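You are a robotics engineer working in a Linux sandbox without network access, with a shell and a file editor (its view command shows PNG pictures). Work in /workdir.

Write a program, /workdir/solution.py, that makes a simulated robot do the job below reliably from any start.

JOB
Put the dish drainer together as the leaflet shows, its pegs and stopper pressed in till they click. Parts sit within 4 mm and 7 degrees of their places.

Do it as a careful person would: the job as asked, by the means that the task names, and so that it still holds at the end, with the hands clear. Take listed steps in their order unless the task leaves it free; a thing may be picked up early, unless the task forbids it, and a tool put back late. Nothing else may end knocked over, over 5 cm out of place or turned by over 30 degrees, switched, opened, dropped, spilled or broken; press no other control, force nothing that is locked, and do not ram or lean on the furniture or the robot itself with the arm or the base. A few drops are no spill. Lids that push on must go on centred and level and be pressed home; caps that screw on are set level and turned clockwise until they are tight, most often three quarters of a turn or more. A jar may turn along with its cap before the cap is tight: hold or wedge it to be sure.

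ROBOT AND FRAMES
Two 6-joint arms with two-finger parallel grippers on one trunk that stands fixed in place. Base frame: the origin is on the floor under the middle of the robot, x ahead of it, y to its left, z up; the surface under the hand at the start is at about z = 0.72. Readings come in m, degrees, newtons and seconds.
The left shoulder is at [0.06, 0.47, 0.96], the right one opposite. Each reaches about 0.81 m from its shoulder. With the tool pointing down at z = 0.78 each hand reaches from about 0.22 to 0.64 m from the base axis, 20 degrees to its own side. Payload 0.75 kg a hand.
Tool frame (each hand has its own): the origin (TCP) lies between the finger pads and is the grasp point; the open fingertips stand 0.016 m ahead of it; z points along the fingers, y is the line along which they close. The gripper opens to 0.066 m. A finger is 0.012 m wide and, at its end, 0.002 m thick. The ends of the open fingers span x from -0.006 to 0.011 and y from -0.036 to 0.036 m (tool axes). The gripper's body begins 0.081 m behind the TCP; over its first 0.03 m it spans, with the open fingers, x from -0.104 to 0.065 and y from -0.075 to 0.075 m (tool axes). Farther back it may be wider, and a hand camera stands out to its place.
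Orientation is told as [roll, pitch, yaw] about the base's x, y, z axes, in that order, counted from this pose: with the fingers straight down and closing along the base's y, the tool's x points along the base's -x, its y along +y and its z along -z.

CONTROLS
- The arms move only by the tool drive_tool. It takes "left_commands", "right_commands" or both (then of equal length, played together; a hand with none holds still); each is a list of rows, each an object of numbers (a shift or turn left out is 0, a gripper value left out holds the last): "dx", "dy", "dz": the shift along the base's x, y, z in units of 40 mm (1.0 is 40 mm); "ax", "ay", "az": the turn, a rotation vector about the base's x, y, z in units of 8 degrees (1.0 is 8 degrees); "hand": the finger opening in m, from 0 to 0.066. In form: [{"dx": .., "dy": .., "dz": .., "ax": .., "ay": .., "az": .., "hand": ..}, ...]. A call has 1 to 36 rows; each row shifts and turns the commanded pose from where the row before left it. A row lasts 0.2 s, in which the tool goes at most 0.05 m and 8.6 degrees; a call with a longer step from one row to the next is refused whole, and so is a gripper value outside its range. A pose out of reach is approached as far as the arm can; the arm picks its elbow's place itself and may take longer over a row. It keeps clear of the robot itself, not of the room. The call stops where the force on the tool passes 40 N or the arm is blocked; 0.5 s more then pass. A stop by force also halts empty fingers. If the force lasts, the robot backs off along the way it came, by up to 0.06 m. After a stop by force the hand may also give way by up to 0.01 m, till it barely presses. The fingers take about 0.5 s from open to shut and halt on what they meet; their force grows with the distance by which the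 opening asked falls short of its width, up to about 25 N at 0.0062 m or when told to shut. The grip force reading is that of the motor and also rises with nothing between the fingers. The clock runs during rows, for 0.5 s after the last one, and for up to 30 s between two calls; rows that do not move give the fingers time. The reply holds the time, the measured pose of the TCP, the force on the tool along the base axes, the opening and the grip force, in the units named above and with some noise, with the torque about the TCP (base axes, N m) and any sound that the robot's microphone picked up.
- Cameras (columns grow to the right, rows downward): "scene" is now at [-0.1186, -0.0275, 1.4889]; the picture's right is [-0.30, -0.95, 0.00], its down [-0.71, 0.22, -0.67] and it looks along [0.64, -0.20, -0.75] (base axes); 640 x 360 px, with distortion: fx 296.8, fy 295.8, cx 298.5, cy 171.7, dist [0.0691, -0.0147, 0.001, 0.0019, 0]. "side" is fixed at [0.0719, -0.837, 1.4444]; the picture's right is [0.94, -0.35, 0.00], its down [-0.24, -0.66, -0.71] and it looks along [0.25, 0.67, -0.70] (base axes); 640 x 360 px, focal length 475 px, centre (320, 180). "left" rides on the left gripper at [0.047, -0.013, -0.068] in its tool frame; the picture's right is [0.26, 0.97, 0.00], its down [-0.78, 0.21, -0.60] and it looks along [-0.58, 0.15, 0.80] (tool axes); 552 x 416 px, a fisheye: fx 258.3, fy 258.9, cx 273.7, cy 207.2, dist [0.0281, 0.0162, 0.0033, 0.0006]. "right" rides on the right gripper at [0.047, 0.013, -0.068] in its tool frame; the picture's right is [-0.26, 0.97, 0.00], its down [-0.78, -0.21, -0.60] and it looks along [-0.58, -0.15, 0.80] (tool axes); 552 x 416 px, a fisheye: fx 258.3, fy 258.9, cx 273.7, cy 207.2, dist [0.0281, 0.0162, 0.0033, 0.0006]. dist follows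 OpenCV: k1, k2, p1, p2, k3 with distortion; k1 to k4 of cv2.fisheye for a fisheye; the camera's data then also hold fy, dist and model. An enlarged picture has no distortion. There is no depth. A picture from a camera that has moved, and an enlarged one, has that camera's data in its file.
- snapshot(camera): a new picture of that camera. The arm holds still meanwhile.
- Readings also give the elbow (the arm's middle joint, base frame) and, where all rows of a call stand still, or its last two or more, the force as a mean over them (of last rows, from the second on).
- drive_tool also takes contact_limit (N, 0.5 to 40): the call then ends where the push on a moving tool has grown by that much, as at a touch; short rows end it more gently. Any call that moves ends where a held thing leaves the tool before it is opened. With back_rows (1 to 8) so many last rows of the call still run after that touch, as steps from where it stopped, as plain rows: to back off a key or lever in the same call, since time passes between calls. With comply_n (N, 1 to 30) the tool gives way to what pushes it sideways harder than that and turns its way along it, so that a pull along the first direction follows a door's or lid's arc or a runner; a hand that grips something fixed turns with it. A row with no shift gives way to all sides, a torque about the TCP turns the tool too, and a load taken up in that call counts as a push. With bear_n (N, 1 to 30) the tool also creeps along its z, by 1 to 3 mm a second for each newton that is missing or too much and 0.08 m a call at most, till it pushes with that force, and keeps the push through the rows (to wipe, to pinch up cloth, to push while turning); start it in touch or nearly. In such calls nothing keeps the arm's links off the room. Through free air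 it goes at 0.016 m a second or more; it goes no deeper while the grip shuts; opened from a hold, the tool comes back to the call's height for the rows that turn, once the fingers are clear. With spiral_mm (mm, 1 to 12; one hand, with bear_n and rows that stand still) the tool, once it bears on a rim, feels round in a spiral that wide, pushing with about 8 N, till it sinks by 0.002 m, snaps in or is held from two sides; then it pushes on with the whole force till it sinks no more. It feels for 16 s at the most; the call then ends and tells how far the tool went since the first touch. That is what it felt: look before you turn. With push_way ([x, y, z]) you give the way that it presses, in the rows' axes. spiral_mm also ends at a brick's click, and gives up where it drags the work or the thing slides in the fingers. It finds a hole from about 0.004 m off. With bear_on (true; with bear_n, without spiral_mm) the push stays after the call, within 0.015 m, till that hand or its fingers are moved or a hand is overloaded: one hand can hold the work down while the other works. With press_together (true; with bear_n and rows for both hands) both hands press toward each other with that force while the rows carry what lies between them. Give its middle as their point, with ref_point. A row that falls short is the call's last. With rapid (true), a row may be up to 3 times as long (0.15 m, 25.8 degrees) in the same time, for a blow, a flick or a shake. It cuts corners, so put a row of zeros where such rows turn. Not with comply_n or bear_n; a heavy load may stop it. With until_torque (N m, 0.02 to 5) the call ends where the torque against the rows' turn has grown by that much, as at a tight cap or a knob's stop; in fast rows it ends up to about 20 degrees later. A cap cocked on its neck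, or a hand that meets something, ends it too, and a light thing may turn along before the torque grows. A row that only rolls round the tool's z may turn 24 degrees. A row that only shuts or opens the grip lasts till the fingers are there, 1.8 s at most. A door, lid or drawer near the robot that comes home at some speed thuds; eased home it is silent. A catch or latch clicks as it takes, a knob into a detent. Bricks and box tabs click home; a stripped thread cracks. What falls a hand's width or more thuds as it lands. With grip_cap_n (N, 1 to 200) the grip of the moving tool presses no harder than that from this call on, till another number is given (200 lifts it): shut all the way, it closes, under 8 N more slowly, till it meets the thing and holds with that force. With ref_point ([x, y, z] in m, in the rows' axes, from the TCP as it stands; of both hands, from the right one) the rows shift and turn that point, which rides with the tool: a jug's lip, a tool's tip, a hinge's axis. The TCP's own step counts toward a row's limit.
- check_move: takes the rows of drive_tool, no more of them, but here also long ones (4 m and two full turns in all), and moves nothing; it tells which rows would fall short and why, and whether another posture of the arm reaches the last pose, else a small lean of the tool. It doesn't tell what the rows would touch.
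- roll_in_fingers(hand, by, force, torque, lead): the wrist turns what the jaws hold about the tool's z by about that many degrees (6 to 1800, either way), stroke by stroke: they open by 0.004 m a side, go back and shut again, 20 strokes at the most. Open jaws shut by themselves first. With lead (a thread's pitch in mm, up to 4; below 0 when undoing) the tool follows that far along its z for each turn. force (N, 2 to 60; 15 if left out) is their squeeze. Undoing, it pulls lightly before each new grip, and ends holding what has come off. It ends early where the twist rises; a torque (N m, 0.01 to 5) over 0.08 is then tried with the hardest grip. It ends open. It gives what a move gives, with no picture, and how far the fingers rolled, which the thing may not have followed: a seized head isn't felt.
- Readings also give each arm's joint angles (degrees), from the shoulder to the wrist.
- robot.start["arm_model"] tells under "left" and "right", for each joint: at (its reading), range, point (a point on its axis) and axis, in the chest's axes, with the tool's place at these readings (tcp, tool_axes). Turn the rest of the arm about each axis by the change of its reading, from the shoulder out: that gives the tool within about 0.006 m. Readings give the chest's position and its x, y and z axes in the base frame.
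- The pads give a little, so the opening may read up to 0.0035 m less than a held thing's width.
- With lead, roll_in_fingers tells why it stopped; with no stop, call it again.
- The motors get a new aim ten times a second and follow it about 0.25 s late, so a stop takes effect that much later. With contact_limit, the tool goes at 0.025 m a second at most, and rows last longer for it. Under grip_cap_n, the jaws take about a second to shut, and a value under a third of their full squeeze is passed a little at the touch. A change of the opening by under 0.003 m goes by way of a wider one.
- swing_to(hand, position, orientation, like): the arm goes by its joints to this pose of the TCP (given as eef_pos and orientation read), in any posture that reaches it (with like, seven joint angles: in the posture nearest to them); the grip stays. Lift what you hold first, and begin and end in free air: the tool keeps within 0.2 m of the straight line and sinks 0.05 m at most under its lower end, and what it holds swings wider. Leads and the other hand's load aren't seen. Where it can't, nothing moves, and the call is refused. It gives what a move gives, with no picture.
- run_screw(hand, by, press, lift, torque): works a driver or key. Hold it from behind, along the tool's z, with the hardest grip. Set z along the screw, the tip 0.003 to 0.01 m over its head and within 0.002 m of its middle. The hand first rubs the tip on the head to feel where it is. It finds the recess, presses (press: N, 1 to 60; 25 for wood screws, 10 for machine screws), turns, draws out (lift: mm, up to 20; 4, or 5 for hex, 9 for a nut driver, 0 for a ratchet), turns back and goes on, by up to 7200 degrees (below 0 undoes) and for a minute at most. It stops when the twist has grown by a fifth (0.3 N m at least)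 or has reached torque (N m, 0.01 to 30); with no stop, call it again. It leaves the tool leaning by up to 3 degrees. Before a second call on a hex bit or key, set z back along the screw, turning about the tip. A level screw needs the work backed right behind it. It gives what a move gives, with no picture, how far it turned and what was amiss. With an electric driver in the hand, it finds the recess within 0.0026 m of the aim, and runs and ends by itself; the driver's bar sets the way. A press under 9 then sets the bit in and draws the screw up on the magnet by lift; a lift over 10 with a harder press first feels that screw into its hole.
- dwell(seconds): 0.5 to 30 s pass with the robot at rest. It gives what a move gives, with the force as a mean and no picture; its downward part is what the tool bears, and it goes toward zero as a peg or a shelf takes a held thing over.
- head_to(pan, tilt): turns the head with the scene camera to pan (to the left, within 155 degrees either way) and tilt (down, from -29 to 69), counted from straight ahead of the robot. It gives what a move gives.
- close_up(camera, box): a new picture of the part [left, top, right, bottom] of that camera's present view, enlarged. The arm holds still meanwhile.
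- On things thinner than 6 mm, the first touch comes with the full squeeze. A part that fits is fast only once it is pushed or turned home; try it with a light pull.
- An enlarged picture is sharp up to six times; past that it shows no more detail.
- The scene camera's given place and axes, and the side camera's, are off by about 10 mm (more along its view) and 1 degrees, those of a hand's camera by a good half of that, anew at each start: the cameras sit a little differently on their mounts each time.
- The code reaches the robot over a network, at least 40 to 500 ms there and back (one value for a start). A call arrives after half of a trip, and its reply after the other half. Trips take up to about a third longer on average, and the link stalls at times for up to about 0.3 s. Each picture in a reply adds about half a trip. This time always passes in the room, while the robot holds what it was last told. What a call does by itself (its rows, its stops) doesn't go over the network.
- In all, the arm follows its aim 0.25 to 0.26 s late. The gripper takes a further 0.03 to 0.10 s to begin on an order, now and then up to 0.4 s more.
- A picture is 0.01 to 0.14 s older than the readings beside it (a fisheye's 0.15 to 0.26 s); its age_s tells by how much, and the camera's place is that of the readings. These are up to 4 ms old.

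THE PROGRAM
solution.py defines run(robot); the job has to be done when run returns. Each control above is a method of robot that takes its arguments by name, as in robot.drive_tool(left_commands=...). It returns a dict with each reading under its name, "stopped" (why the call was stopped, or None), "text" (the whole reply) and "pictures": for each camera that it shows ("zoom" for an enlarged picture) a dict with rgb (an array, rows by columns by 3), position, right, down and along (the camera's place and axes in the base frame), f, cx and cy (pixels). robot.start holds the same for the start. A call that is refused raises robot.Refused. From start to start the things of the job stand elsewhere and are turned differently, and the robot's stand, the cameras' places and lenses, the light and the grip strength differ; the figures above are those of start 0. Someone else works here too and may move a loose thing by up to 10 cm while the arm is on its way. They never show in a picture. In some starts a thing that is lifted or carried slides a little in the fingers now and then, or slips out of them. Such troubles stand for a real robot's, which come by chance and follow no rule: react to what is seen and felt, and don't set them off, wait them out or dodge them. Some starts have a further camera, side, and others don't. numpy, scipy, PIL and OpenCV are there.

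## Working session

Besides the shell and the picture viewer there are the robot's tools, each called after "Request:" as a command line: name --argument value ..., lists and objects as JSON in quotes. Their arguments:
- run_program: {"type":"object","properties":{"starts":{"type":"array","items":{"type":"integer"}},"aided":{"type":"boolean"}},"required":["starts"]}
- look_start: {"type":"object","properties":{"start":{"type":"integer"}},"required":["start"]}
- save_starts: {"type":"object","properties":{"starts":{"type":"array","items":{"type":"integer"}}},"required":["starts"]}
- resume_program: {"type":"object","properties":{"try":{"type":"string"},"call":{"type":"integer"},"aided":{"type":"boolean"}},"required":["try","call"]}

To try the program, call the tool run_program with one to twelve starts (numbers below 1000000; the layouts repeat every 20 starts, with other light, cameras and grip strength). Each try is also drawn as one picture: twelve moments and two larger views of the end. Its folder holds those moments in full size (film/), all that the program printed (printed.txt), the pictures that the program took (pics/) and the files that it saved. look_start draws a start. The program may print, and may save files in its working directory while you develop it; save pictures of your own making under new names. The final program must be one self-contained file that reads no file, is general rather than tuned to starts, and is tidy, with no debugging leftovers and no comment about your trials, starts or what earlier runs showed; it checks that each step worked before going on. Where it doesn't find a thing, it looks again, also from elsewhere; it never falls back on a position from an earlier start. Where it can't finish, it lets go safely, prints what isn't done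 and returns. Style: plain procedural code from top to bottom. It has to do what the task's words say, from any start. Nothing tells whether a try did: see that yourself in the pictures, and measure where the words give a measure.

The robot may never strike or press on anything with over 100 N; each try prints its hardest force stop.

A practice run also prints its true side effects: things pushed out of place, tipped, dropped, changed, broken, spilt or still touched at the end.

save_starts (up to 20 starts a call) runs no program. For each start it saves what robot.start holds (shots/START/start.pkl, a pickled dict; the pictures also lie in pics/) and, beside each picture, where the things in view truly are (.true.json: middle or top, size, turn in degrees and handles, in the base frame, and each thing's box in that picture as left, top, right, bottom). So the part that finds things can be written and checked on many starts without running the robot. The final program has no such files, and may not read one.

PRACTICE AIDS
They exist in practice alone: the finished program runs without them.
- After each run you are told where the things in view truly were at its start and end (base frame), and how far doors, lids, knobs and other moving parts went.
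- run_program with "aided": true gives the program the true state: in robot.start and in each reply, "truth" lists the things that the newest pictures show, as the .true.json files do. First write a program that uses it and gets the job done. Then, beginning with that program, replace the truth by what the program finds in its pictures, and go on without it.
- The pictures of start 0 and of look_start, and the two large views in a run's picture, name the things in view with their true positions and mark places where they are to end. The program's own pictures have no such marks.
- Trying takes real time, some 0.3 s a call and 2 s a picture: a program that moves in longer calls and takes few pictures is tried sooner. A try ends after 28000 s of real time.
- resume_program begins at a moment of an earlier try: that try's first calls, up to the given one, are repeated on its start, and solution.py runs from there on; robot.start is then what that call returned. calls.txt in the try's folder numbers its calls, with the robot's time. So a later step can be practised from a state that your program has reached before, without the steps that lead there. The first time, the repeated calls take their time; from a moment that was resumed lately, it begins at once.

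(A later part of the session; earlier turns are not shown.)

```bash
cd /workdir; cat src/h_plan.py
```

```text
# ---------------------------------------------------------------- ways to hold the parts

def grips(point, across, approach, depth, width, gap, cost, skew=(0, 0, 0), bear=0):
    """The two grips, with the hand either way round, whose pads meet point at depth along the tool's z.

    Where room is short the hand comes askew by some degrees; the pads then turn the part square.
    To take a thin part that lies flat, the fingertips bear on the ground by some mm."""
    rows, point = [], np.array(point) * MM
    for y in (unit(across), -unit(across)):
        square = np.c_[np.cross(y, approach), y, approach]
        taking, holding = (pose(point - R @ [1 * MM, 0, depth * MM], R)
                           for R in (rot(np.multiply(skew, DEG)) @ square, square))
        rows.append(dict(taking=taking, holding=holding, point=point, across=y, width=width * MM, bear=bear * MM,
                         opening=min((width + 2 * gap) * MM, WIDE), cost=cost + np.square(skew).sum() / 50))
    return rows


def leaning(axis, tilt):
    return rot(np.multiply(axis, tilt * DEG)) @ -EZ


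def round_grips(places, tilts, roll=0):
    return [grip for height, width, depth, cost in places for tilt in tilts
            for grip in grips((0, 0, height), EY, leaning(EY, tilt), depth, width, 7,
                              cost + (min(tilt, 90) / 45) ** 2, EX * roll)]


def finger_room(kind, grip):
    """How far the open fingers keep from a part on their way to a grip."""
    bodies = [body for d in (0, 12, 30) for body in hand_bodies('left', backed(grip['taking'], d * MM), grip['opening']).values()]
    return min(clearance(body, apply(inv(T), SHAPES[kind]['cloud'])).min() for body, T in bodies)


def all_grips(kind):
    rows = []
    if kind == 'stopper':
        for roll in (0, 8, -8):
            rows += round_grips([(19, 14.8, 9, 0), (24, 15, 12, 1)], range(0, 43, 6), roll)
            rows += round_grips([(21, 15, 11, .5), (22, 15, 13, 1)], range(48, 97, 8), roll)
        for roll in (16, -16):
            rows += round_grips([(23, 15, 12.5, 1)], range(0, 97, 8), roll)
        rows += round_grips([(8, 30.5, 12, 0)], (90, 110, 130, 150, 180))
    if kind == 'peg':
        rows = round_grips([(112, 13.9, 4, 0)], (0, 15, 30, 40, 50, 60, 75, 90))
        rows += round_grips([(z, 11.6, 4, .6) for z in (92, 72)], (40, 50, 60, 75, 90))
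        rows += round_grips([(z, 11.6, 13, .8) for z in (50, 25)], (60, 90, 120))
    if kind == 'rail':
        for y in range(0, 91, 15):
            for tilt in range(-60, 61, 10):
                cost = (y / 45) ** 2 + (tilt / 40) ** 2
                for roll in (0, 10, -10, 18, -18):
                    rows += grips((0, y, 12.5 + abs(tilt) / 14), EX, leaning(EX, tilt), 16, 24, 8, cost, EY * roll)
                rows += grips((abs(tilt) / 14, y, 12), EZ, rot(EZ * tilt * DEG) @ -EX, 16, 24, 8, cost + 1)
    if kind == 'hoop':
        for roll in range(0, 61, 10):
            for pitch in range(-60, 61, 10):
                approach = rot(EX * roll * DEG) @ leaning(EY, pitch)
                for x in (-12, 0, 12):
                    rows += grips((x, 0, 95), np.cross(approach, EX), approach, 7, 5, 8,
                                  (roll / 35) ** 2 + (pitch / 35) ** 2 + (x / 20) ** 2)
        for x, z, across in (50, 20, EX), (-50, 20, EX), (50, 55, EX), (-50, 55, EX), (0, 95, EZ):
            for tilt in (0, 15, -15):
                rows += grips((x, 0, z), across, rot(across * tilt * DEG) @ EY, 13.8 + abs(tilt) / 15, 5, 6,
                              6 + abs(tilt) / 5, bear=3)
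    if kind == 'cup':
        for tilt in range(-60, 61, 10):
            cost = (tilt / 40) ** 2
            for x in (0, 15, 30):
                rows += grips((x, 0, 76), EY, leaning(EY, tilt), 16, 56, 5, cost + (x / 30) ** 2)
            for along, (yaw, roll) in product((-1, 0, 1), ((0, 0), (15, 0), (-15, 0), (0, 15), (0, 28))):
                z, gap = 80 + abs(tilt) / 10, 7 + abs(yaw + roll) / 4
                rows += grips((25 * along, 26.5, z), EY, leaning(EY, tilt), 16, 3, gap, cost + 1.5, (-roll, 0, yaw))
                rows += grips((48.5, 13 * along, z + 1), EX, leaning(EX, tilt), 16, 3, gap, cost + 2.5, (0, roll, yaw))
        rows = [g for g in rows if finger_room(kind, g) > 2.5 * MM]
    if kind == 'divider':
        for tilt in range(-70, 71, 10):
            for y in (0, 12):
                rows += grips((0, y, 98 + abs(tilt) / 20), EX, leaning(EX, tilt), 16, 2.7, 8,
                              (tilt / 40) ** 2 + (y / 25) ** 2)
            rows += grips((0, 0, 88), EY, leaning(EY, tilt), 14, 49, 7, (tilt / 40) ** 2 + 2.5)
        for z in (20, 40, 60):
            rows += grips((0, 0, z), EY, EX, 14.8, 49, 7, 6, bear=3)
    return [g for g in rows if clearance(PALMS['left'], apply(inv(g['holding']), SHAPES[kind]['cloud'])).min() > 4 * MM]


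GRIPS = {kind: all_grips(kind) for kind in SHAPES if kind != 'tray'}
BACK = 45 * MM


def alike(kind, T):
    """The poses in which a part looks the same as at T."""
    n = 24 if kind in ROUND else 2
    return np.array([T @ turned(EZ * 2 * np.pi * k / n) for k in range(n)])


# ---------------------------------------------------------------- keeping clear of things

def cloud_of(bodies):
    return np.vstack([apply(T, body['cloud']) for body, T in bodies])


def obstacles(*left_out):
    """Points on all bodies but the large flat ones and those whose names begin with the given words."""
    bodies = world()[1]
    return cloud_of(b for name, b in bodies.items() if not f'{name} '.startswith(tuple(f'{w} ' for w in ('board', *left_out))))


def gap_between(bodies, cloud, far=.03):
    """The least distance from these bodies to a cloud of points, the table and the board."""
    gap = far
    for body, T in bodies:
        near = cloud[((cloud - apply(T, body['middle'])) ** 2).sum(1) < (body['radius'] + far) ** 2]
        if len(near):
            gap = min(gap, clearance(body, apply(inv(T), near), far).min())
    corners = np.vstack([apply(T, body['points'][::len(body['points']) // 40 + 1]) for body, T in bodies])
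    return min(gap, ground_gap(corners, far))


def hand_gap(hand, tool, opening, cloud):
    """How much room a hand has at a pose; its body needs more than its fingers."""
    *fingers, palm = hand_bodies(hand, tool, opening).values()
    gap = gap_between([palm], cloud) - 4 * MM
    return gap if gap < 0 else min(gap, gap_between(fingers, cloud))


def platform_gap(hand, tool):
    """The robot won't let a hand, where its readings put it, come right up to its platform."""
    read = chain(hand, joints_for(hand, tool))[0]
    return clearance(PALMS[hand], apply(inv(read), PLATFORM['cloud'])).min() - 12 * MM if read[0, 3] < .4 else np.inf


def strain(hand, tools):
    """A cost that grows near the joints' limits and near poses that have failed, and is endless beyond the limits."""
    q = joints_for(hand, tools)
    room = np.minimum(q - LOWEST, HIGHEST - q) / (np.array([20, 15, 22, 50, 20, 25]) * DEG)
    cost = (2 * np.clip(1 - room, 0, 1) ** 2 + 3 * np.clip(1 - 4 * room, 0, 1) ** 2).sum(-1) + .03 * q[..., 5] ** 2
    for failed in ARMS[hand]['failed']:
        cost += 2 * np.exp(-(((q - failed) / (np.array([3, 3, 5, 20, 15, 20]) * DEG)) ** 2).sum(-1))
    return np.where(room.min(-1) < 0, np.inf, cost)


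def station(hand, stage, held, poses, rise, cloud, margin=0.0):
    """A place where the hand is 'taking' or 'holding' a part: the cost of each grip in each of its poses there."""
    tools = np.asarray(poses)[None] @ np.array([g[stage] for g in held])[:, None]
    cost = strain(hand, tools) + .3 * (strain(hand, raised(tools, rise)) + strain(hand, backed(tools, BACK)))
    cost[(tools[..., 2, :3] @ PALMS[hand]['points'].T).min(-1) + tools[..., 2, 3] < TABLE + 5 * MM] = np.inf
    return dict(hand=hand, grips=held, poses=poses, tools=tools, cost=cost, rise=rise, cloud=cloud, margin=margin, checked={})


def crowding(stop, g, k):
    """A cost that grows as the hand has less room at a station, and on its way in and out."""
    tool, grip = stop['tools'][g, k], stop['grips'][g]
    if (g, k) not in stop['checked']:
        gap = min(platform_gap(stop['hand'], T) for T in (tool, backed(tool, BACK)))
        for T in (tool, backed(tool, BACK / 2), backed(tool, BACK), raised(tool, stop['rise'])):
            if gap > .5 * MM:
                gap = min(gap, hand_gap(stop['hand'], T, grip['opening'], stop['cloud']) + grip['bear'] - stop['margin'])
        stop['checked'][g, k] = max(0, 6 * MM / gap - 1) * .7 if gap > .5 * MM else np.inf
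    return stop['checked'][g, k]


def best_pose(stop, g):
    """The cost and the index of the best pose for one grip at a station."""
    best = np.inf, 0
    for k in np.argsort(stop['cost'][g]):
        if stop['cost'][g, k] >= best[0]:
            break
        best = min(best, (stop['cost'][g, k] + crowding(stop, g, k), k))
    return best


def best_grips(stations, most=1, limit=30.0):
    """The cheapest grips that work at all these stations, as (cost, index)."""
    own = np.array([g['cost'] for g in stations[0]['grips']])
    bound = own + sum(s['cost'].min(1) for s in stations)
    found = []
    for g in np.argsort(bound):
        if bound[g] >= (found[most - 1][0] if len(found) >= most else limit):
            break
        cost = own[g]
        for s in stations:
            cost += best_pose(s, g)[0] if cost < limit else 0
        if cost < limit:
            found = sorted(found + [(cost, g)])
    return found[:most]


def moving_bodies(hand, q, opening):
    tool, forearm = arm_poses(hand, q)
    bodies = [*hand_bodies(hand, tool, opening).values(), (FOREARM, forearm)]
    name = ARMS[hand]['holds']
    return bodies + ([(SHAPES[PARTS[name]['kind']], tool @ VALUES[name])] if name else [])


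def find_path(hand, goal, opening):
    """Joint angles by way of which the arm gets to goal without touching anything."""
    start, cloud = ARMS[hand]['q'], obstacles(hand, ARMS[hand]['holds'])
    ends = [(tool_pose(hand, q)[:3, 3], gap_between(moving_bodies(hand, q, opening), cloud)) for q in (start, goal)]

    def is_free(a, b, room=1.0):
        n = int(abs((b - a) * [3, 3, 2, 1, 1.3, .7]).max() / (4 * DEG)) + 2
        for t in RNG.permutation(n) + 1:
            bodies = moving_bodies(hand, a + (b - a) * t / n, opening)
            leeway = [gap - 1.5 * MM + .12 * room ** 2 * np.linalg.norm(bodies[2][1][:3, 3] - p) for p, gap in ends]
            need = min(22 * MM * room, *leeway)
            if gap_between(bodies, cloud) < need:
                return False
        return True

    def lifted(q, height):
        """Straight up, or else by the shoulder and the elbow."""
        straight = joints_for(hand, raised(tool_pose(hand, q), height))
        fits = ((straight > LOWEST) & (straight < HIGHEST)).all() and abs(straight - q).max() < 1
        return straight if fits else q + height * np.array([0, -2.6, 1.2, 0, .6, 0])

    routes = [[]] + [[lifted((start + goal) / 2, h)] for h in (.04, .08)]
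    routes += [[lifted(start, a), lifted(goal, b)] for a, b in
               sorted(((a, b) for a in (0, .04, .08, .13, .19) for b in (0, .04, .08, .13, .19)), key=sum)[1:]]
    for vias in routes:
        points = [start, *(np.clip(q, LOWEST, HIGHEST) for q in vias), goal]
        if all(is_free(a, b) for a, b in zip(points, points[1:])):
            return points

    # Else ways grow at random from both ends, mostly upward, till two of them can be joined.
    ways = [[start]], [[goal]]
    for k in range(1200):
        own, room = ways[k % 2], max(.55, 1 - k / 600)
        way = own[int(len(own) * RNG.uniform() ** 2)]
        q = np.clip(way[-1] + RNG.normal([0, -10, 6, 0, 0, 0], 15) * RNG.uniform(.2, 1.5) * DEG, LOWEST, HIGHEST)
        if is_free(way[-1], q, room):
            own.append(way + [q])
            other = min(ways[1 - k % 2], key=lambda w: abs(w[-1] - q).max() + RNG.uniform(0, .5))
            if is_free(q, other[-1], room):
                return (own[-1] + other[::-1])[::-1 if k % 2 else 1]
    raise Trouble(f'no free way for the {hand} arm')


def travel(hand, goal, opening=None):
    """Takes the tool to a pose, round whatever is in the way, and sets its command afresh there."""
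    arm = ARMS[hand]
    points = find_path(hand, joints_for(hand, goal), min(opening or WIDE, arm['opening']))
    pace = .8 if arm['holds'] else 1.2
    legs = [joint_line(hand, a, b, pace) for a, b in zip(points, points[1:]) if abs(a - b).max() > 1e-4]
    follow(hand, np.vstack(legs or points), opening)
    with suppress(STATE['robot'].Refused):
        swing(hand, points[-1])


def straight_line(hand, start, goal, step):
    d = difference(goal, start)
    n = int(max(np.linalg.norm(d[:3]), np.linalg.norm(d[3:]) * .12) / step) + 1
    path = np.array([joints_for(hand, nudged(start, d * (k + 1) / n)) for k in range(n)])
    if (path[:, 2] < KINK + 3 * DEG).any() or abs(np.diff(np.vstack([joints_for(hand, start), path]), axis=0)).max() > .4:
        raise Trouble(f'the {hand} arm cannot reach there')
    return path


def glide(hand, goal, step=8 * MM):
    """Takes the tool to a pose in a straight line."""
    follow(hand, straight_line(hand, tool_pose(hand), goal, step))


def rest_pose(hand):
    return VALUES['robot'] @ pose([.33, .6 * SIDE[hand], 1.05], DOWN)


def park(hand):
    if np.linalg.norm(difference(tool_pose(hand), rest_pose(hand))[:3]) > .04:
        travel(hand, rest_pose(hand), None if ARMS[hand]['holds'] else WIDE)


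def busy_space(hand, tools):
    """Points on an arm at the poses that it is about to take."""
    return cloud_of(body for T in tools for body in moving_bodies(hand, joints_for(hand, T), WIDE))


def make_way(hand, tools):
    """Parks the other arm if it is near these poses of this one."""
    other = OTHER[hand]
    bodies, cloud = moving_bodies(other, ARMS[other]['q'], WIDE), busy_space(hand, tools)
    if min(clearance(body, apply(inv(T), cloud), .08).min() for body, T in bodies) < .07:
        park(other)


def watch(hand, points, tool):
    """Puts this hand's camera where it sees the points from the side, while the other hand works at tool."""
    other, middle = OTHER[hand], points.mean(0)
    busy, cloud = busy_space(other, [tool, raised(tool, .05), tool_pose(other)]), obstacles(*HANDS, ARMS[other]['holds'])
    screens = [b for name, b in world()[1].items() if name.split()[0] not in HANDS and name != ARMS[other]['holds']]
    screens += moving_bodies(other, joints_for(other, tool), ARMS[other]['opening'])[:4]
    head = world()[0]['scene'][:3, 3]
    tools = [tool_pose(hand)]
    for heading in np.arange(0, 360, 15) * DEG:
        for slope in np.array([30, 42, 55]) * DEG:
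            for roll in np.arange(4) * 90 * DEG:
                R = about(2, heading) @ about(1, np.pi / 2 + slope) @ about(2, roll)
                tools += [pose(middle - R[:, 2] * d, R) @ inv(VALUES[hand + ' camera']) for d in (.27, .34, .42)]
    tools = np.array(tools)
    cameras = tools @ VALUES[hand + ' camera']
    sight = middle - cameras[:, :3, 3]
    cost = (strain(hand, tools) + 4 * (unit(sight) @ unit(middle - head)) ** 2 + 4 * np.linalg.norm(sight, axis=1)
            + 30 * (1 - (unit(sight) * cameras[:, :3, 2]).sum(1)) ** 1.5 + 1.0 * (np.arange(len(tools)) > 0))
    best = np.inf, None
    for k in np.argsort(cost):
        if cost[k] >= best[0]:
            break
        bodies = moving_bodies(hand, joints_for(hand, tools[k]), WIDE)
        if gap_between(bodies, cloud) < .028 or min(clearance(b, apply(inv(T), busy), .08).min() for b, T in bodies) < .07:
            continue
        hidden = sum(blocked(b, apply(inv(T), cameras[k, :3, 3]), apply(inv(T), points), .98, MM)
                     for b, T in screens + bodies[:2])
        best = min(best, (cost[k] + 5 * (hidden > 0).mean(), k))
    if best[1] is None:
        park(hand)
    elif best[1]:
        travel(hand, tools[best[1]], WIDE)
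    return best[1] is not None
```

```bash
cd /workdir; cat src/i_choose.py src/e_arm.py
```

```text
# ---------------------------------------------------------------- what goes where, and by which hand

# The seats in the leaflet's order, each as a kind of part and a number.
SEATS = ([('stopper', 0), ('rail', 0), ('rail', 1)] + [('hoop', i) for i in range(6)]
         + [('peg', 1), ('peg', 2), ('peg', 0), ('cup', 0), ('divider', 0)])

# How far each kind of part goes down from its first touch, and the points of it that have to find their way in.
DEPTHS = dict(stopper=7 * MM, rail=8.5 * MM, hoop=24 * MM, peg=20 * MM, cup=14 * MM, divider=92 * MM)
FEET = dict(stopper=[[0, 0, 0]], rail=[[0, .11, 0], [0, -.11, 0]], hoop=[[.05, 0, 0], [-.05, 0, 0]], peg=[[0, 0, 0]],
            cup=[[.05, 0, 0], [-.05, 0, 0]], divider=[[0, .024, 0], [0, -.024, 0]])
HOVER = 15 * MM
RELAY_COST = 5.0


def part_in(seat):
    return next((name for name, part in PARTS.items() if part['seat'] == seat), None)


def nearest_alike(kind, goal, T):
    """That pose of a part at its goal which is turned most nearly as T is."""
    if kind in ROUND:
        return pose(goal[:3, 3], turn_between(T[:3, 2], goal[:3, 2]) @ T[:3, :3])
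    return max(alike(kind, goal), key=lambda U: U[:3, 0] @ T[:3, 0])


def bearers(seat):
    """The parts in which this seat is."""
    return [part_in(s) for s in dict(hoop=[('rail', 0), ('rail', 1)], divider=[('cup', 0)]).get(seat[0], [])]


def seat_pose(seat):
    kind, i = seat
    below = [nearest_alike(kind_of(name), place(name), np.eye(4)) for name in bearers(seat)]
    if kind == 'hoop':
        near, far = (apply(T, [0, HOLES[i], DEPTHS[kind]]) for T in below)
        return pose((near + far) / 2 - EZ * DEPTHS[kind], turn_between(EX, (far - near) * [1, 1, 0]))
    if kind == 'divider':
        return below[0] @ pose(EZ * 3 * MM)
    spots = dict(stopper=[DRAIN], rail=CHANNELS, peg=SOCKETS, cup=[RECESS])[kind]
    return VALUES['tray'] @ pose([*spots[i], 6.3 * MM if kind == 'stopper' else FLOOR])


def neighbours(name):
    """The two nearest parts that stand close to this one."""
    cloud = apply(place(name), SHAPES[kind_of(name)]['cloud'])
    gaps = [(clearance(SHAPES[kind_of(n)], apply(inv(place(n)), cloud), .1).min(), n)
            for n, part in PARTS.items() if n not in (name, 'tray') and part['known']]
    return [n for gap, n in sorted(gaps)[:2] if gap < .08]


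def lift_height(name):
    """How far a part must rise to be free of what it stands on or in."""
    body, cloud = SHAPES[kind_of(name)], obstacles(*HANDS, name)
    heights = np.array([25, 32, 45, 60, 80, 105]) * MM
    return next((h for h in heights if gap_between([(body, raised(place(name), h))], cloud) > 7 * MM), heights[1])


def source_station(hand, name, *left_out):
    kind = kind_of(name)
    cloud = obstacles(*HANDS, name, *left_out)
    return station(hand, 'taking', GRIPS[kind], alike(kind, place(name)), lift_height(name), cloud)


def seat_station(hand, held, name, seat):
    """A hand that leans out of its arm's plane is soft, and presses badly."""
    poses, rise = alike(seat[0], seat_pose(seat)), DEPTHS[seat[0]] + HOVER
    stop = station(hand, 'holding', held, poses, rise, obstacles(*HANDS, name))
    stop['cost'] += 4 * np.sin(joints_for(hand, stop['tools'])[..., 3:5]).prod(-1) ** 2
    return stop


def meeting_poses(kind):
    """Poses of a part, turned every way, in the air between the arms."""
    middles, turns = RNG.uniform([.3, -.06, .94], [.42, .06, 1], (600, 3)), Rotation.from_quat(RNG.normal(size=(600, 4)))
    return np.array([VALUES['robot'] @ pose(p, R) @ pose(-SHAPES[kind]['middle']) for p, R in zip(middles, turns.as_matrix())])


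def spare_poses(kind, tilts, cloud):
    """Poses in which a part can rest at one of these tilts on a free piece of the board, or of the table beside it."""
    body, poses = SHAPES[kind], []
    rests = [resting_poses(kind, tilt, .3 * body['radius']) for tilt in tilts]
    for k, spot in enumerate(RNG.uniform([-.2, -.5, 0], [.05, .5, 0], (1000, 3))):
        rest = rests[k % len(rests)]
        T = shifted(rest[RNG.integers(len(rest))], spot)
        points, near = apply(T, body['cloud']), cloud[np.linalg.norm(cloud - spot, axis=1) < body['radius'] + .06]
        beyond = clearance(BOARD, points * [1, 1, 0])
        if ((beyond.max() < 1e-6 or beyond.min() > .025) and not over_tray(points)
                and clearance(body, apply(inv(T), near)).min(initial=1) > .02):
            poses.extend(alike(kind, raised(T, MM + TABLE * (beyond.min() > .025))))
    return np.array(poses)


def spare_station(hand, held, name):
    """Free places for a part: lying if it could not stand without its holder, else upright."""
    kind, cloud = kind_of(name), obstacles(*HANDS, name)
    poses = thinned(spare_poses(kind, RESTS[kind], cloud), 100000 // len(held))
    stop = station(hand, 'holding', held, poses, 25 * MM, cloud)
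    stop['cost'] += 10 * ((poses[:, 2, 2] > .95) == (kind in HOLDERS))
    return stop


def best_relay(giver, firsts, name, seat, tilt):
    """The cheapest way from one of these (cost, grip) to a grip that suits the seat.

    The part is put down at this tilt, or with none goes from hand to hand. Put down anywhere, it is a step on."""
    kind, cloud, in_air = seat[0], obstacles(*HANDS, name), tilt is None
    poses = meeting_poses(kind) if in_air else spare_poses(kind, [tilt], cloud)
    rise, margin = (0, 8 * MM) if in_air else (25 * MM, 0)
    giving = station(giver, 'holding', [grip for _, grip in firsts], poses, rise, cloud, 2 * margin)
    goals = [seat_station(hand, GRIPS[kind], name, seat) for hand in ([OTHER[giver]] if in_air else HANDS)]
    costs = giving['cost'] + [[cost] for cost, _ in firsts]
    order = np.argsort(costs + RNG.uniform(0, 3, costs.shape)).T[:1500 // len(firsts)]
    free = ((i, k) for row in order for i, k in enumerate(row) if costs[i, k] < 25 and crowding(giving, i, k) < 9)
    best = dict(cost=np.inf)
    for i, k in islice(free, 150):
        cost, first, tool = RELAY_COST + costs[i, k] + crowding(giving, i, k), firsts[i][1], giving['tools'][i, k]
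        relay = dict(cost=cost + 40, first=first, pose=poses[k], in_air=in_air)
        if relay['cost'] < best['cost'] and not in_air:
            best = relay
        hands = [body for d in (0, BACK) for body in hand_bodies(giver, backed(tool, d), first['opening']).values()]
        for goal in goals if cost < best['cost'] else []:
            taking = station(goal['hand'], 'taking', GRIPS[kind], alike(kind, poses[k]), rise,
                             np.vstack([cloud, cloud_of(hands)]) if in_air else cloud, margin)
            if in_air:
                apart = np.linalg.norm(taking['tools'][..., :3, 3] - tool[:3, 3], axis=-1)
                taking['cost'][(taking['tools'][..., :3, 2] @ tool[:3, 2] > .4) | (apart < 25 * MM)] = np.inf
            for onward, g in best_grips([taking, goal], 1, min(30, best['cost'] - cost)):
                best = dict(relay, cost=cost + onward, grip=GRIPS[kind][g], spin=spin_of(taking, g))
    return best


def spin_of(stop, g):
    """The turn of a part, into a pose that looks the same, for which a grip is best at a station."""
    return inv(stop['poses'][0]) @ stop['poses'][best_pose(stop, g)[1]]


def choose_relay(giver, firsts, name, seat):
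    """Slim parts go from hand to hand and the others are put down, unless that doesn't serve."""
    rests, best = RESTS[seat[0]], dict(cost=np.inf)
    for tilt in [None, *rests[1:]] if seat[0] in HOLDERS else [*rests[:2], None, *rests[2:]]:
        if best['cost'] > 22:
            best = min(best, best_relay(giver, firsts, name, seat, tilt), key=lambda relay: relay['cost'])
    return best


def choose_hindrance(names):
    """The hand, part, grip and turn with which to take away a loose part that keeps the hands from one of these."""
    for name, hand, taker in product(names, HANDS, HANDS):
        for other in neighbours(name):
            if not PARTS[other]['seat'] and best_grips([source_station(hand, name, other)]):
                source = source_station(taker, other)
                for _, g in best_grips([source, spare_station(taker, source['grips'], other)]):
                    return taker, other, source['grips'][g], spin_of(source, g)
    for name in names:
        refute(name)
    raise Trouble('no hand can take the next part')


def choose_pickup(seat):
    """The hand, part, grip and turn of the part with which to begin filling a seat; one that lies on the tray goes first."""
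    kind, best = seat[0], (np.inf,)
    names = [name for name in loose_parts(kind) if over_tray(apply(place(name), inner_points(kind)))] or loose_parts(kind)
    sources = [(name, source_station(hand, name)) for name in names for hand in HANDS]
    for name, source in sources:
        for cost, g in best_grips([source, seat_station(source['hand'], GRIPS[kind], name, seat)], 1, min(best[0], 30)):
            best = cost, name, source, g
    starts = [(best_grips([source], 40)[::2], name, source) for name, source in sources] if best[0] > RELAY_COST + 3 else []
    for n, (found, name, source) in enumerate(sorted((row for row in starts if row[0]), key=lambda row: row[0][0])):
        if n == 0 or best[0] > 25:
            relay = choose_relay(source['hand'], [(c, GRIPS[kind][g]) for c, g in found], name, seat)
            if relay['cost'] < best[0]:
                best = relay['cost'], name, source, next(g for _, g in found if GRIPS[kind][g] is relay['first'])
    if len(best) == 1:
        return choose_hindrance(names)
    STATE['cost'], name, source, g = best
    return source['hand'], name, GRIPS[kind][g], spin_of(source, g)


# ---------------------------------------------------------------- the arms

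HANDS = 'left', 'right'
OTHER = dict(left='right', right='left')
SIDE = dict(left=1, right=-1)
UPPER_ARM, KINK, FOREARM_LENGTH, HAND_LENGTH = np.hypot(.0595, .3), np.arctan2(.0595, .3), .3, .1998
LOWEST = np.array([-120, -70, 25, -140, 12, -168]) * DEG
HIGHEST = np.array([120, 68.5, 162, 140, 118, 168]) * DEG
STIFFNESS = np.array([43, 265, 227, 10, 37, 10.])
DOWN = np.diag([-1., 1, -1])
WIDE = 66 * MM
ROW_UNITS, ROW_GRAIN = np.repeat([40 * MM, 8 * DEG], 3), np.repeat([.1 * MM, .01 * DEG], 3)

STATE = {}
ARMS = {hand: {} for hand in HANDS}


def about(axis, a):
    """Rotation matrices about the x (0), y (1) or z (2) axis."""
    R = np.zeros((*np.shape(a), 3, 3))
    i, j = (axis + 1) % 3, (axis + 2) % 3
    R[..., axis, axis] = 1
    R[..., i, i] = R[..., j, j] = np.cos(a)
    R[..., j, i] = np.sin(a)
    R[..., i, j] = -np.sin(a)
    return R


def shoulder(hand):
    return np.array([.06, .47 * SIDE[hand], .96])


def chain(hand, q):
    """In the robot's frame: the tool's pose, the forearm's pose, and a point and the axis of each joint."""
    waist = about(2, q[0])
    upper = waist @ about(1, q[1])
    fore = upper @ about(1, q[2]) @ about(2, q[3])
    tool = fore @ about(1, q[4]) @ about(2, q[5])
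    root = shoulder(hand)
    elbow = root + upper @ [.0595, 0, .3]
    wrist = elbow + fore[:, 2] * FOREARM_LENGTH
    return (pose(wrist + tool[:, 2] * HAND_LENGTH, tool), pose(elbow, fore),
            np.array([root, root, elbow, wrist, wrist, wrist]),
            np.array([EZ, waist[:, 1], waist[:, 1], fore[:, 2], fore[:, 1], tool[:, 2]]))


def jacobian(hand, q):
    T, _, points, axes = chain(hand, q)
    return np.vstack([np.cross(axes, T[:3, 3] - points).T, axes.T])


def solve_joints(hand, T):
    """Joint angles for poses in the robot's frame; out of reach, the elbow comes out straight."""
    w = T[..., :3, 3] - T[..., :3, 2] * HAND_LENGTH - shoulder(hand)
    c = ((w ** 2).sum(-1) - UPPER_ARM ** 2 - FOREARM_LENGTH ** 2) / (2 * UPPER_ARM * FOREARM_LENGTH)
    bend = np.arccos(np.clip(c, -1, 1))
    waist = np.arctan2(w[..., 1], w[..., 0])
    upper = (np.arctan2(np.hypot(w[..., 0], w[..., 1]), w[..., 2])
             - np.arctan2(FOREARM_LENGTH * np.sin(bend), UPPER_ARM + FOREARM_LENGTH * np.cos(bend)))
    M = about(1, -upper - bend) @ about(2, -waist) @ T[..., :3, :3]
    return np.stack([waist, upper - KINK, bend + KINK, np.arctan2(M[..., 1, 2], M[..., 0, 2]),
                     np.arccos(np.clip(M[..., 2, 2], -1, 1)), np.arctan2(M[..., 2, 1], -M[..., 2, 0])], -1)


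def loads(hand, q):
    """The torque of the arm's own weight at each joint."""
    T, _, points, axes = chain(hand, q)
    masses = (points[2], 1.0, 2), (points[3], 1.0, 3), (T[:3, 3], .3, 6)
    torque = np.zeros(6)
    for point, mass, n in masses:
        lever = point - points[:n]
        torque[:n] += 9.81 * mass * (axes[:n, 1] * lever[:, 0] - axes[:n, 0] * lever[:, 1])
    return torque


def lead(hand, q, way):
    """How far each joint's aim must lie from q, for it to rest there (way 0) or to move up to it (1, -1)."""
    load = loads(hand, q)
    friction = np.array([.13, .53, .31, .14, .21, .18]) + np.array([0, .075, 0, .28, 0, 0]) * abs(load)
    return (friction * way - np.array([0, .173, .098, .75, .47, 0]) * load) * DEG


def read_pose(reply, hand):
    roll, pitch, yaw = np.radians(reply[hand + '_orientation'])
    return pose(reply[hand + '_eef_pos'], about(2, yaw) @ about(1, pitch) @ about(0, roll) @ DOWN)


def take_readings(reply):
    """Notes each arm's joint angles, made finer by the reading of its pose, its opening, and any click."""
    for hand in HANDS:
        q = np.radians(np.delete(reply[hand + '_joint angles'], 2))
        q[[0, 3, 5]] *= -SIDE[hand]
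        weight = np.r_[[1 / (.1 * MM)] * 3, [1 / (.1 * DEG)] * 3]
        A = np.vstack([jacobian(hand, q) * weight[:, None], np.eye(6) / (.05 * DEG)])
        miss = difference(read_pose(reply, hand), chain(hand, q)[0])
        q += np.linalg.lstsq(A, np.r_[miss * weight, np.zeros(6)], rcond=None)[0]
        ARMS[hand].update(q=q, opening=reply[hand + '_gripper_width'])
    STATE['snapped'] = STATE.get('snapped') or 'snap' in str(reply.get('heard'))
    return reply


def swing(hand, q):
    """Goes through free air by the robot's own means, after which the commanded pose is known."""
    aim = chain(hand, q + lead(hand, q, 0))[0]
    R = aim[:3, :3] @ DOWN
    angles = np.degrees([np.arctan2(R[2, 1], R[2, 2]), -np.arcsin(R[2, 0]), np.arctan2(R[1, 0], R[0, 0])])
    like = np.degrees(np.insert(q * np.where([1, 0, 0, 1, 0, 1], -SIDE[hand], 1), 2, 0))
    take_readings(STATE['robot'].swing_to(hand=hand, position=aim[:3, 3].tolist(), orientation=angles.tolist(),
                                          like=like.tolist()))
    ARMS[hand]['aim'] = aim


def send(hand, aims, opening=None):
    """Commands these joint angles, a row each. The fingers narrow at the start, or widen at the end.

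    The rows are rounded as the robot would round them, so that the commanded pose stays known."""
    arm, rows, poses = ARMS[hand], [], [ARMS[hand]['aim']]
    for q in aims:
        aim = chain(hand, q)[0]
        step = difference(aim, poses[-1])
        for to_go in range(int(max(np.linalg.norm(step[:3]) / .048, np.linalg.norm(step[3:]) / (8.3 * DEG))) + 1, 0, -1):
            step = np.round(difference(aim, poses[-1]) / to_go / ROW_GRAIN) * ROW_GRAIN
            rows.append(dict(zip(('dx', 'dy', 'dz', 'ax', 'ay', 'az'), (step / ROW_UNITS).tolist())))
            poses.append(nudged(poses[-1], step))
    if opening is not None:
        rows[0 if opening < arm['opening'] else max(0, len(rows) - 5)]['hand'] = float(opening)
    for i in range(0, len(rows), 36):
        reply = take_readings(STATE['robot'].drive_tool(**{hand + '_commands': rows[i:i + 36]}))
        arm['aim'] = poses[min(i + 36, len(rows))]
        if reply['stopped']:
            arm['aim'] = chain(hand, arm['q'] + lead(hand, arm['q'], 0))[0]
            raise Trouble(f"the {hand} arm was stopped: {reply['stopped']}")


def follow(hand, path, opening=None):
    """Drives the joints along a path, making up for sag and friction, and leaves them at ease."""
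    steps = np.diff(np.vstack([ARMS[hand]['q'], path]), axis=0)
    ways = np.sign(steps) * (abs(steps).sum(0) > .05 * DEG)
    aims = [q + lead(hand, q, way) for q, way in zip(path, ways)]
    send(hand, aims + aims[-1:] * 3 + [path[-1] + lead(hand, path[-1], 0)], opening)


def relax(hand):
    """Takes the strain out of an arm, where it stands."""
    send(hand, [ARMS[hand]['q'] + lead(hand, ARMS[hand]['q'], 0)] * 2)


def joint_line(hand, a, b, pace=1.0):
    """Rows of joint angles from a to b that start and end gently."""
    tools = [chain(hand, a + (b - a) * t)[0] for t in np.linspace(0, 1, 7)]
    steps = np.array([difference(u, v) for u, v in zip(tools, tools[1:])])
    rows = max(np.linalg.norm(steps[:, :3], axis=1).max() * 6 / .03,
               np.linalg.norm(steps[:, 3:], axis=1).max() * 6 / (6.5 * DEG), abs(b - a).max() / (7 * DEG))
    speed = np.ones(int(rows / pace) + 3)
    speed[[0, -1]], speed[[1, -2]] = .25, .65
    return a + (b - a) * (np.cumsum(speed) / speed.sum())[:, None]
```

```bash
cd /workdir; cat src/f_belief.py src/c_models.py
```

```text
# ---------------------------------------------------------------- what the program believes
# The poses of the robot, its cameras and the parts, and the errors of the arms' readings, are
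# the unknowns of one Kalman filter that every picture corrects.

VALUES, SLOTS, PARTS, FIXTURES = {}, {}, {}, []
DRIFT = np.array([.25, .25, .3, .5, .5, .5]) * DEG


def pose_spread(shift, turn, lever=(0, 0, 0)):
    """The root of a pose's covariance, where it turns about a point at lever from its origin."""
    root = spread(np.broadcast_to(shift, 3) * MM, np.broadcast_to(turn, 3) * DEG)
    root[:3] += np.cross(lever, root[3:].T).T
    return root


def doubt(name, root):
    STATE['cov'][SLOTS[name], SLOTS[name]] += root @ root.T


def believe(name, value, root):
    """Sets an unknown afresh."""
    if name not in SLOTS:
        cov = STATE.get('cov', np.zeros((0, 0)))
        SLOTS[name] = slice(len(cov), len(cov) + len(root))
        STATE['cov'] = np.pad(cov, (0, len(root)))
    VALUES[name] = value
    STATE['cov'][SLOTS[name]] = STATE['cov'][:, SLOTS[name]] = 0
    doubt(name, root)


def corrected(x):
    values = dict(VALUES)
    for name, slot in SLOTS.items():
        if x[slot].any():
            values[name] = nudged(values[name], x[slot]) if values[name].ndim == 2 else values[name] + x[slot]
    return values


def doubt_hand(hand):
    """Sets the beliefs about an arm and its camera to what is known of them at the start."""
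    errors = np.array([1.2, 1, 1.2, 3, 2.5, 2.5, 0, .08, .15, 1.5, 1.5, 0]) * DEG
    believe(hand + ' camera', ARMS[hand]['mount'], pose_spread(5.5, .6))
    believe(hand + ' tool', np.eye(4), pose_spread(3, 1.2))
    believe(hand + ' joints', np.zeros(12), spread(errors))
    believe(hand + ' drift', np.zeros(6), spread(DRIFT))


def start_beliefs(start):
    take_readings(start)
    believe('robot', np.eye(4), pose_spread(0, 0))
    believe('tray', np.eye(4), pose_spread(0, 0))
    believe('scene camera', np.eye(4), pose_spread(12, 1.2))
    for hand in HANDS:
        mount = inv(chain(hand, ARMS[hand]['q'])[0]) @ camera_pose(start['pictures'][hand])
        ARMS[hand].update(mount=mount, looked=ARMS[hand]['q'], holds=None, grip=None,
                          unsure=False, failed=[], calibrated=False)
        doubt_hand(hand)


def joint_errors(hand, q, values):
    joints = values[hand + ' joints']
    return joints[:6] + joints[6:] * loads(hand, q) + values[hand + ' drift']


def arm_poses(hand, q=None, values=VALUES):
    """Where the tool and the forearm truly are when the joints read q."""
    q = ARMS[hand]['q'] if q is None else q
    tool, forearm = chain(hand, q + joint_errors(hand, q, values))[:2]
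    return values['robot'] @ tool @ values[hand + ' tool'], values['robot'] @ forearm


def tool_pose(hand, q=None):
    return arm_poses(hand, q)[0]


def joints_for(hand, T):
    """The readings at which the tool truly is at T; of many poses at once, less exactly."""
    true = solve_joints(hand, inv(VALUES['robot']) @ T @ inv(VALUES[hand + ' tool']))
    if true.ndim > 1:
        return true - joint_errors(hand, ARMS[hand]['q'], VALUES)
    return true - joint_errors(hand, true - joint_errors(hand, true, VALUES), VALUES)


def holder_of(name):
    return next((hand for hand in HANDS if ARMS[hand]['holds'] == name), None)


def place(name, values=VALUES):
    """A part's pose in the world. Its unknown is its pose in the hand that holds it, or on the tray once seated."""
    hand = holder_of(name)
    if hand:
        return arm_poses(hand, values=values)[0] @ values[name]
    return values['tray'] @ values[name] if PARTS[name]['seat'] else values[name]


def ground_gap(points, far=.03):
    """How far the nearest of these points is from the table, the board and the tray's floor."""
    return min(clearance(GROUND, points, far).min(), clearance(TRAY_FLOOR, apply(inv(VALUES['tray']), points), far).min())


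def hand_bodies(hand, tool, opening):
    bodies = {f'{hand} finger {side}': (FINGERS[side], tool @ pose(EY * side * opening / 2)) for side in (1, -1)}
    return {**bodies, hand + ' palm': (PALMS[hand], tool)}


def world(values=VALUES):
    """The pose of each camera, and the shape and pose of each body."""
    cameras = dict(scene=values['robot'] @ STATE['head'] @ values['scene camera'])
    bodies = dict(board=(BOARD, np.eye(4)), platform=(PLATFORM, values['robot']))
    bodies.update({f'fixture {i}': fixture for i, fixture in enumerate(FIXTURES)})
    bodies.update({name: (SHAPES[part['kind']], place(name, values)) for name, part in PARTS.items() if part['known']})
    for hand in HANDS:
        tool, forearm = arm_poses(hand, values=values)
        cameras[hand] = tool @ values[hand + ' camera']
        bodies.update(hand_bodies(hand, tool, ARMS[hand]['opening']))
        bodies[hand + ' forearm'] = FOREARM, forearm
    return cameras, bodies


def let_time_pass():
    """The readings' errors change as the joints move, and no picture is quite exact."""
    for hand in HANDS:
        arm, slot = ARMS[hand], SLOTS[hand + ' drift']
        moved = abs(arm['q'] - arm['looked'])
        kept = np.exp(-(moved + .25 * moved.max()) / (20 * DEG))
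        VALUES[hand + ' drift'] = VALUES[hand + ' drift'] * kept
        STATE['cov'][slot] *= kept[:, None]
        STATE['cov'][:, slot] *= kept
        doubt(hand + ' drift', spread(np.hypot(DRIFT * np.sqrt(1 - kept ** 2), .01 * DEG)))
        doubt(hand + ' camera', pose_spread(.03, .02))
        arm['looked'] = arm['q']
    doubt('scene camera', pose_spread(.03, .003))


def take_picture(camera, points=None):
    """A picture of a camera, enlarged round the given points of the world."""
    full = STATE['robot'].start['pictures'][camera]
    size = np.array(full['rgb'].shape[1::-1])
    low, high = np.zeros(2), size
    if points is not None:
        uv = np.clip(project(full, apply(inv(world()[0][camera]), points)), 0, size)
        half = np.clip(np.ptp(uv, axis=0) / 2 + 5, size / 12, size / 2)
        middle = np.clip((uv.min(0) + uv.max(0)) / 2, half, size - half)
        low, high = middle - half, middle + half
    if camera != 'scene' and ((high - low) / size).max() > .7:
        pic = STATE['robot'].snapshot(camera=camera)['pictures'][camera]
    else:
        frame = [int(v) for v in (*low, *high)]
        pic = STATE['robot'].close_up(camera=camera, box=frame)['pictures']['zoom']
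    if camera != 'scene':
        ARMS[camera]['q'] = solve_joints(camera, camera_pose(pic) @ inv(ARMS[camera]['mount']))
    return dict(pic, camera=camera)


def setting(pics, names):
    """The scene as a function of the unknowns, and the root of that share of their covariance which shows in it."""
    def scene(x):
        cameras, bodies = world(corrected(x))
        return ([cameras[pic['camera']] for pic in pics],
                [bodies[name] for name in names] + [body for name, body in bodies.items() if name not in names])

    def poses(x):
        cameras, bodies = scene(x)
        return [inv(camera) @ T for camera in cameras for _, T in bodies[:len(names)]]

    cov = STATE['cov']
    now = poses(np.zeros(len(cov)))
    H = np.zeros((6 * len(now), len(cov)))
    hands = {pic['camera'] for pic in pics} | {holder_of(name) for name in names}
    for name, slot in SLOTS.items():
        if name in ('robot', 'tray', *names) or name.split()[0] in hands:
            for i in range(slot.start, slot.stop):
                moved = poses(1e-5 * (np.arange(len(cov)) == i))
                H[:, i] = np.concatenate([difference(a, b) for a, b in zip(moved, now)]) / 1e-5
    H *= np.tile([1, 1, 1, .1, .1, .1], len(now))[:, None]
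    variances, axes = np.linalg.eigh(H @ cov @ H.T)
    keep = variances > (.02 * MM) ** 2
    return scene, cov @ H.T @ axes[:, keep] / np.sqrt(variances[keep])


def allowance(names):
    """The tray is white on white, and fewer of its edges show as the parts cast shadows on it."""
    return np.array([.2 if name == 'tray' and any(part['seat'] for part in PARTS.values()) else 0 for name in names])


def match(pics, names):
    """Fits the named bodies to the pictures: close by, by a search and, unless that goes well, one after the other."""
    scene, root = setting(pics, names)
    wanted = list(range(len(names)))

    def one_by_one():
        x, narrowed = np.zeros(len(root)), root
        for k in wanted:
            for i, pic in enumerate(pics):
                def single(dx):
                    cameras, bodies = scene(x + dx)
                    return cameras[i:i + 1], bodies
                step = fit([pic], single, narrowed, [k])
                if step['share'][0] > .5 and step['good'][0] > 25:
                    x, narrowed = x + step['x'], step['root']
        return x

    def goes_well(result):
        return all(t['good'].mean() > .62 - allowance(names)[t['thing']] * 1.6 or len(t['good']) < 40
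                   for t in result['terms']) and result['odd'] < 4 and (result['share'] + allowance(names)).min() > .55

    best = max((fit(pics, scene, root, wanted, rough) for rough in (False, True)), key=lambda r: r['good'].sum())
    if not goes_well(best) and len(pics) * len(names) > 1:
        best = max(best, fit(pics, scene, root, wanted, False, one_by_one()), key=lambda r: r['good'].sum())
    return dict(best, before=root)


def accept(result):
    VALUES.update(corrected(result['x']))
    cov = STATE['cov'] - result['before'] @ result['before'].T + result['root'] @ result['root'].T
    STATE['cov'] = (cov + cov.T) / 2


def absorb(pics, names):
    """Corrects the beliefs by the pictures, unless a body in plain view isn't where it should be.

    Gives for each name whether the body was 'seen', 'hidden' or 'amiss'."""
    let_time_pass()
    verdict = dict.fromkeys(names, 'hidden')
    while names:
        result = match(pics, names)
        merit = (result['share'] + allowance(names)) * np.minimum(1, result['good'] / 20)
        worst = merit.argmin()
        if merit[worst] >= .5:
            accept(result)
            return {**verdict, **dict.fromkeys(names, 'seen')}
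        if result['seen'][worst] > (120 if names[worst] == 'tray' else 45):
            return {**verdict, names[worst]: 'amiss'}
        names = [name for name in names if name != names[worst]]
    return verdict


# ---------------------------------------------------------------- the kit and the hands
# The world frame lies where the tray first stands: x away from the robot, y to its left, z = 0 on the work board.
# A part's origin is the middle of its lower end. Sizes are in mm where they are scaled by MM.

FLOOR, TABLE = 5 * MM, -10 * MM
CHANNELS = np.array([[-78, 40], [22, 40]]) * MM
RECESS, DRAIN = np.array([35.9, -116]) * MM, np.array([-70.1, -116]) * MM
SOCKETS = np.array([[77.9, -40], [77.9, 40], [77.9, 120]]) * MM
PITCH = 34 * MM
HOLES = (np.arange(6) - 2.5) * PITCH


def walls(centre, length, width, thick, top):
    """The four walls round a pocket, and the edges of their top."""
    solids = [box((centre[0] + s * (length + thick) / 2, centre[1], top / 2), (thick, width + 2 * thick, top))
              for s in (1, -1)]
    solids += [box((centre[0], centre[1] + s * (width + thick) / 2, top / 2), (length + 2 * thick, thick, top))
               for s in (1, -1)]
    return solids, [marks(rounded(length, width, 0, top, centre), STEP, False),
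                    marks(rounded(length + 2 * thick, width + 2 * thick, 0, top, centre), STEP, True)]


def collar(centre, outer, inner, top):
    return ([lathe([(outer, 0), (outer, top)], centre, 16)],
            [marks(circle(outer, top, centre), STEP, True), marks(circle(inner, top, centre, 24), LIGHT, False)])


def tray_shape():
    pieces = [walls(c, *np.array([25.15, 221.15, 3.5, 13.5]) * MM) for c in CHANNELS]
    pieces += [walls(RECESS, *np.array([101.2, 57.2, 3.65, 18.9]) * MM)]
    pieces += [collar(DRAIN, *np.array([15.1, 10.35, 13]) * MM)]
    pieces += [collar(c, *np.array([10.5, 6.2, 25]) * MM) for c in SOCKETS]
    rim = walls((0, 0), *np.array([212, 312, 4, 12]) * MM)[0]
    return shape(rim + [s for solids, _ in pieces for s in solids], [e for _, edges in pieces for e in edges])


def stopper_shape(*kinds):
    solids = [lathe(p) * MM for p in ([(8.7, 0), (10.1, 1.5), (10.1, 7)], [(15.25, 7), (15.25, 9.2)],
                                      [(7.1, 9.2), (7.6, 27), (5.4, 28.7)])]
    return shape(solids, [outline(s, kind, MM) for s in solids for kind in kinds])


def rail_shape(kind=LIGHT):
    solid = box((0, 0, 12), (24, 220, 24)) * MM
    holes = [marks(circle(2.95 * MM, 24 * MM, (0, y), 16), kind, False) for y in HOLES]
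    return shape([solid], holes + [outline(solid, WOOD)] * (kind != SPOT))


def hoop_shape(kind=PLAIN):
    a = np.linspace(0, np.pi / 2, 6)
    half = np.vstack([[50, 0, 0], np.c_[26 + 24 * np.cos(a), 0 * a, 71 + 24 * np.sin(a)]]) * MM
    return shape(*tube(np.vstack([half, half[::-1] * [-1, 1, 1]]), 2.5 * MM, kind))


def peg_shape():
    shaft = lathe([(5.8, 0), (5.8, 104.6)]) * MM
    cap = lathe([(6.95, 104.6), (6.95, 119), (5.6, 122.5), (3.2, 123.6)]) * MM
    return shape([shaft, cap], [outline(shaft, WOOD), outline(cap, TEAL)], blur=.15 * MM)


def cup_shape():
    rings = (95.8, 51.8, 5.3, 0), (99.2, 55.2, 7, 1.7), (100, 56, 7, 94.5), (99, 55, 6.5, 95)
    hull = np.vstack([rounded(*ring) for ring in rings]) * MM
    mouth = marks(rounded(94, 50, 4, 95) * MM, LIGHT, False)
    sides = walls((0, 0), *np.array([94, 50, 3, 95]) * MM)[0]
    return dict(shape([hull], [outline(hull, TEAL), mouth], blur=.2 * MM), cloud=shape(sides)['cloud'])


def divider_shape(kind=PLAIN):
    side = np.vstack([rounded(49, 224, 12, 0)[:12, :2], [[-24.5, 0], [24.5, 0]]])
    solid = np.vstack([np.c_[np.full(len(side), s), side] for s in (1.35, -1.35)]) * MM
    return shape([solid], [outline(solid, kind)])


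def finger_shape(side):
    """In the tool frame of a shut hand."""
    tip = [[-3.4, 0, 16], [6.9, 0, 16], [-3.4, 2, 16], [6.4, 2, 16]]
    middle = [[-23.5, 5.57, -40], [17, 5.57, -40], [-16, 26, -40], [18, 26, -40]]
    back = [[x, y, -81] for x in (-30, 24) for y in (5.57, 34)]
    solids = [np.array(s) * [1, side, 1] * MM for s in (tip + middle, middle + back)]
    edges = outline(solids[0], LIGHT, MM)
    edges[:, 12:15] *= -1
    return shape(solids, [edges[edges[:, 2] > -35 * MM]], 8 * MM, slack=1.2 * MM)


def palm_shape(side):
    solids = [box((0, 0, -96), (74, 150, 30)), box((49, 13 * side, -88), (44, 46, 44)),
              box((-62, 0, -138), (86, 50, 64)), box((0, 0, -165), (76, 84, 110))]
    return shape([s * MM for s in solids], step=20 * MM, slack=4 * MM)


SHAPES = dict(tray=tray_shape(), stopper=stopper_shape(TEAL), rail=rail_shape(), hoop=hoop_shape(), peg=peg_shape(),
              cup=cup_shape(), divider=divider_shape())
SOUGHT = dict({kind: [body] for kind, body in SHAPES.items()}, hoop=[hoop_shape(GREY), SHAPES['hoop']],
              divider=[divider_shape(GREY), SHAPES['divider']], rail=[rail_shape(SPOT), SHAPES['rail']])
DETAILED = dict(stopper=stopper_shape(TEAL, CREASE))
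HOLDERS = dict(hoop=shape([box((x, 0, 10), (22, 62, 20)) * MM for x in (50, -50)]),
               peg=shape([lathe([(13.5, 0), (13.5, 20)], n=12) * MM]),
               divider=shape([box((0, 0, 10), (22, 62, 20)) * MM]))
BOARD = shape([box((-40, 0, -5), (330, 780, 10)) * MM], step=.1)
LEAFLET = shape([box((4, 0, 155), (8, 426, 310)) * MM],
                [marks(rounded(303, 420, 0, 0)[:, ::-1] * MM + EZ * 154 * MM, GREY, True, 5 * MM, -EX)], 9 * MM, MM)
GROUND = shape([box((80, 0, -60), (720, 1500, 100)) * MM, BOARD['points']], step=.5)
TRAY_FLOOR = shape([box((0, 0, 0), (.22, .32, 2 * FLOOR))], step=.5)
FINGERS = {side: finger_shape(side) for side in (1, -1)}
PALMS = dict(left=palm_shape(-1), right=palm_shape(1))
PLATFORM = shape([box((145, 0, 825), (56, 1200, 24)) * MM], step=12 * MM, slack=4 * MM)
FOREARM = shape([box((0, 0, 150), (66, 70, 340)) * MM], step=30 * MM, slack=8 * MM)
```

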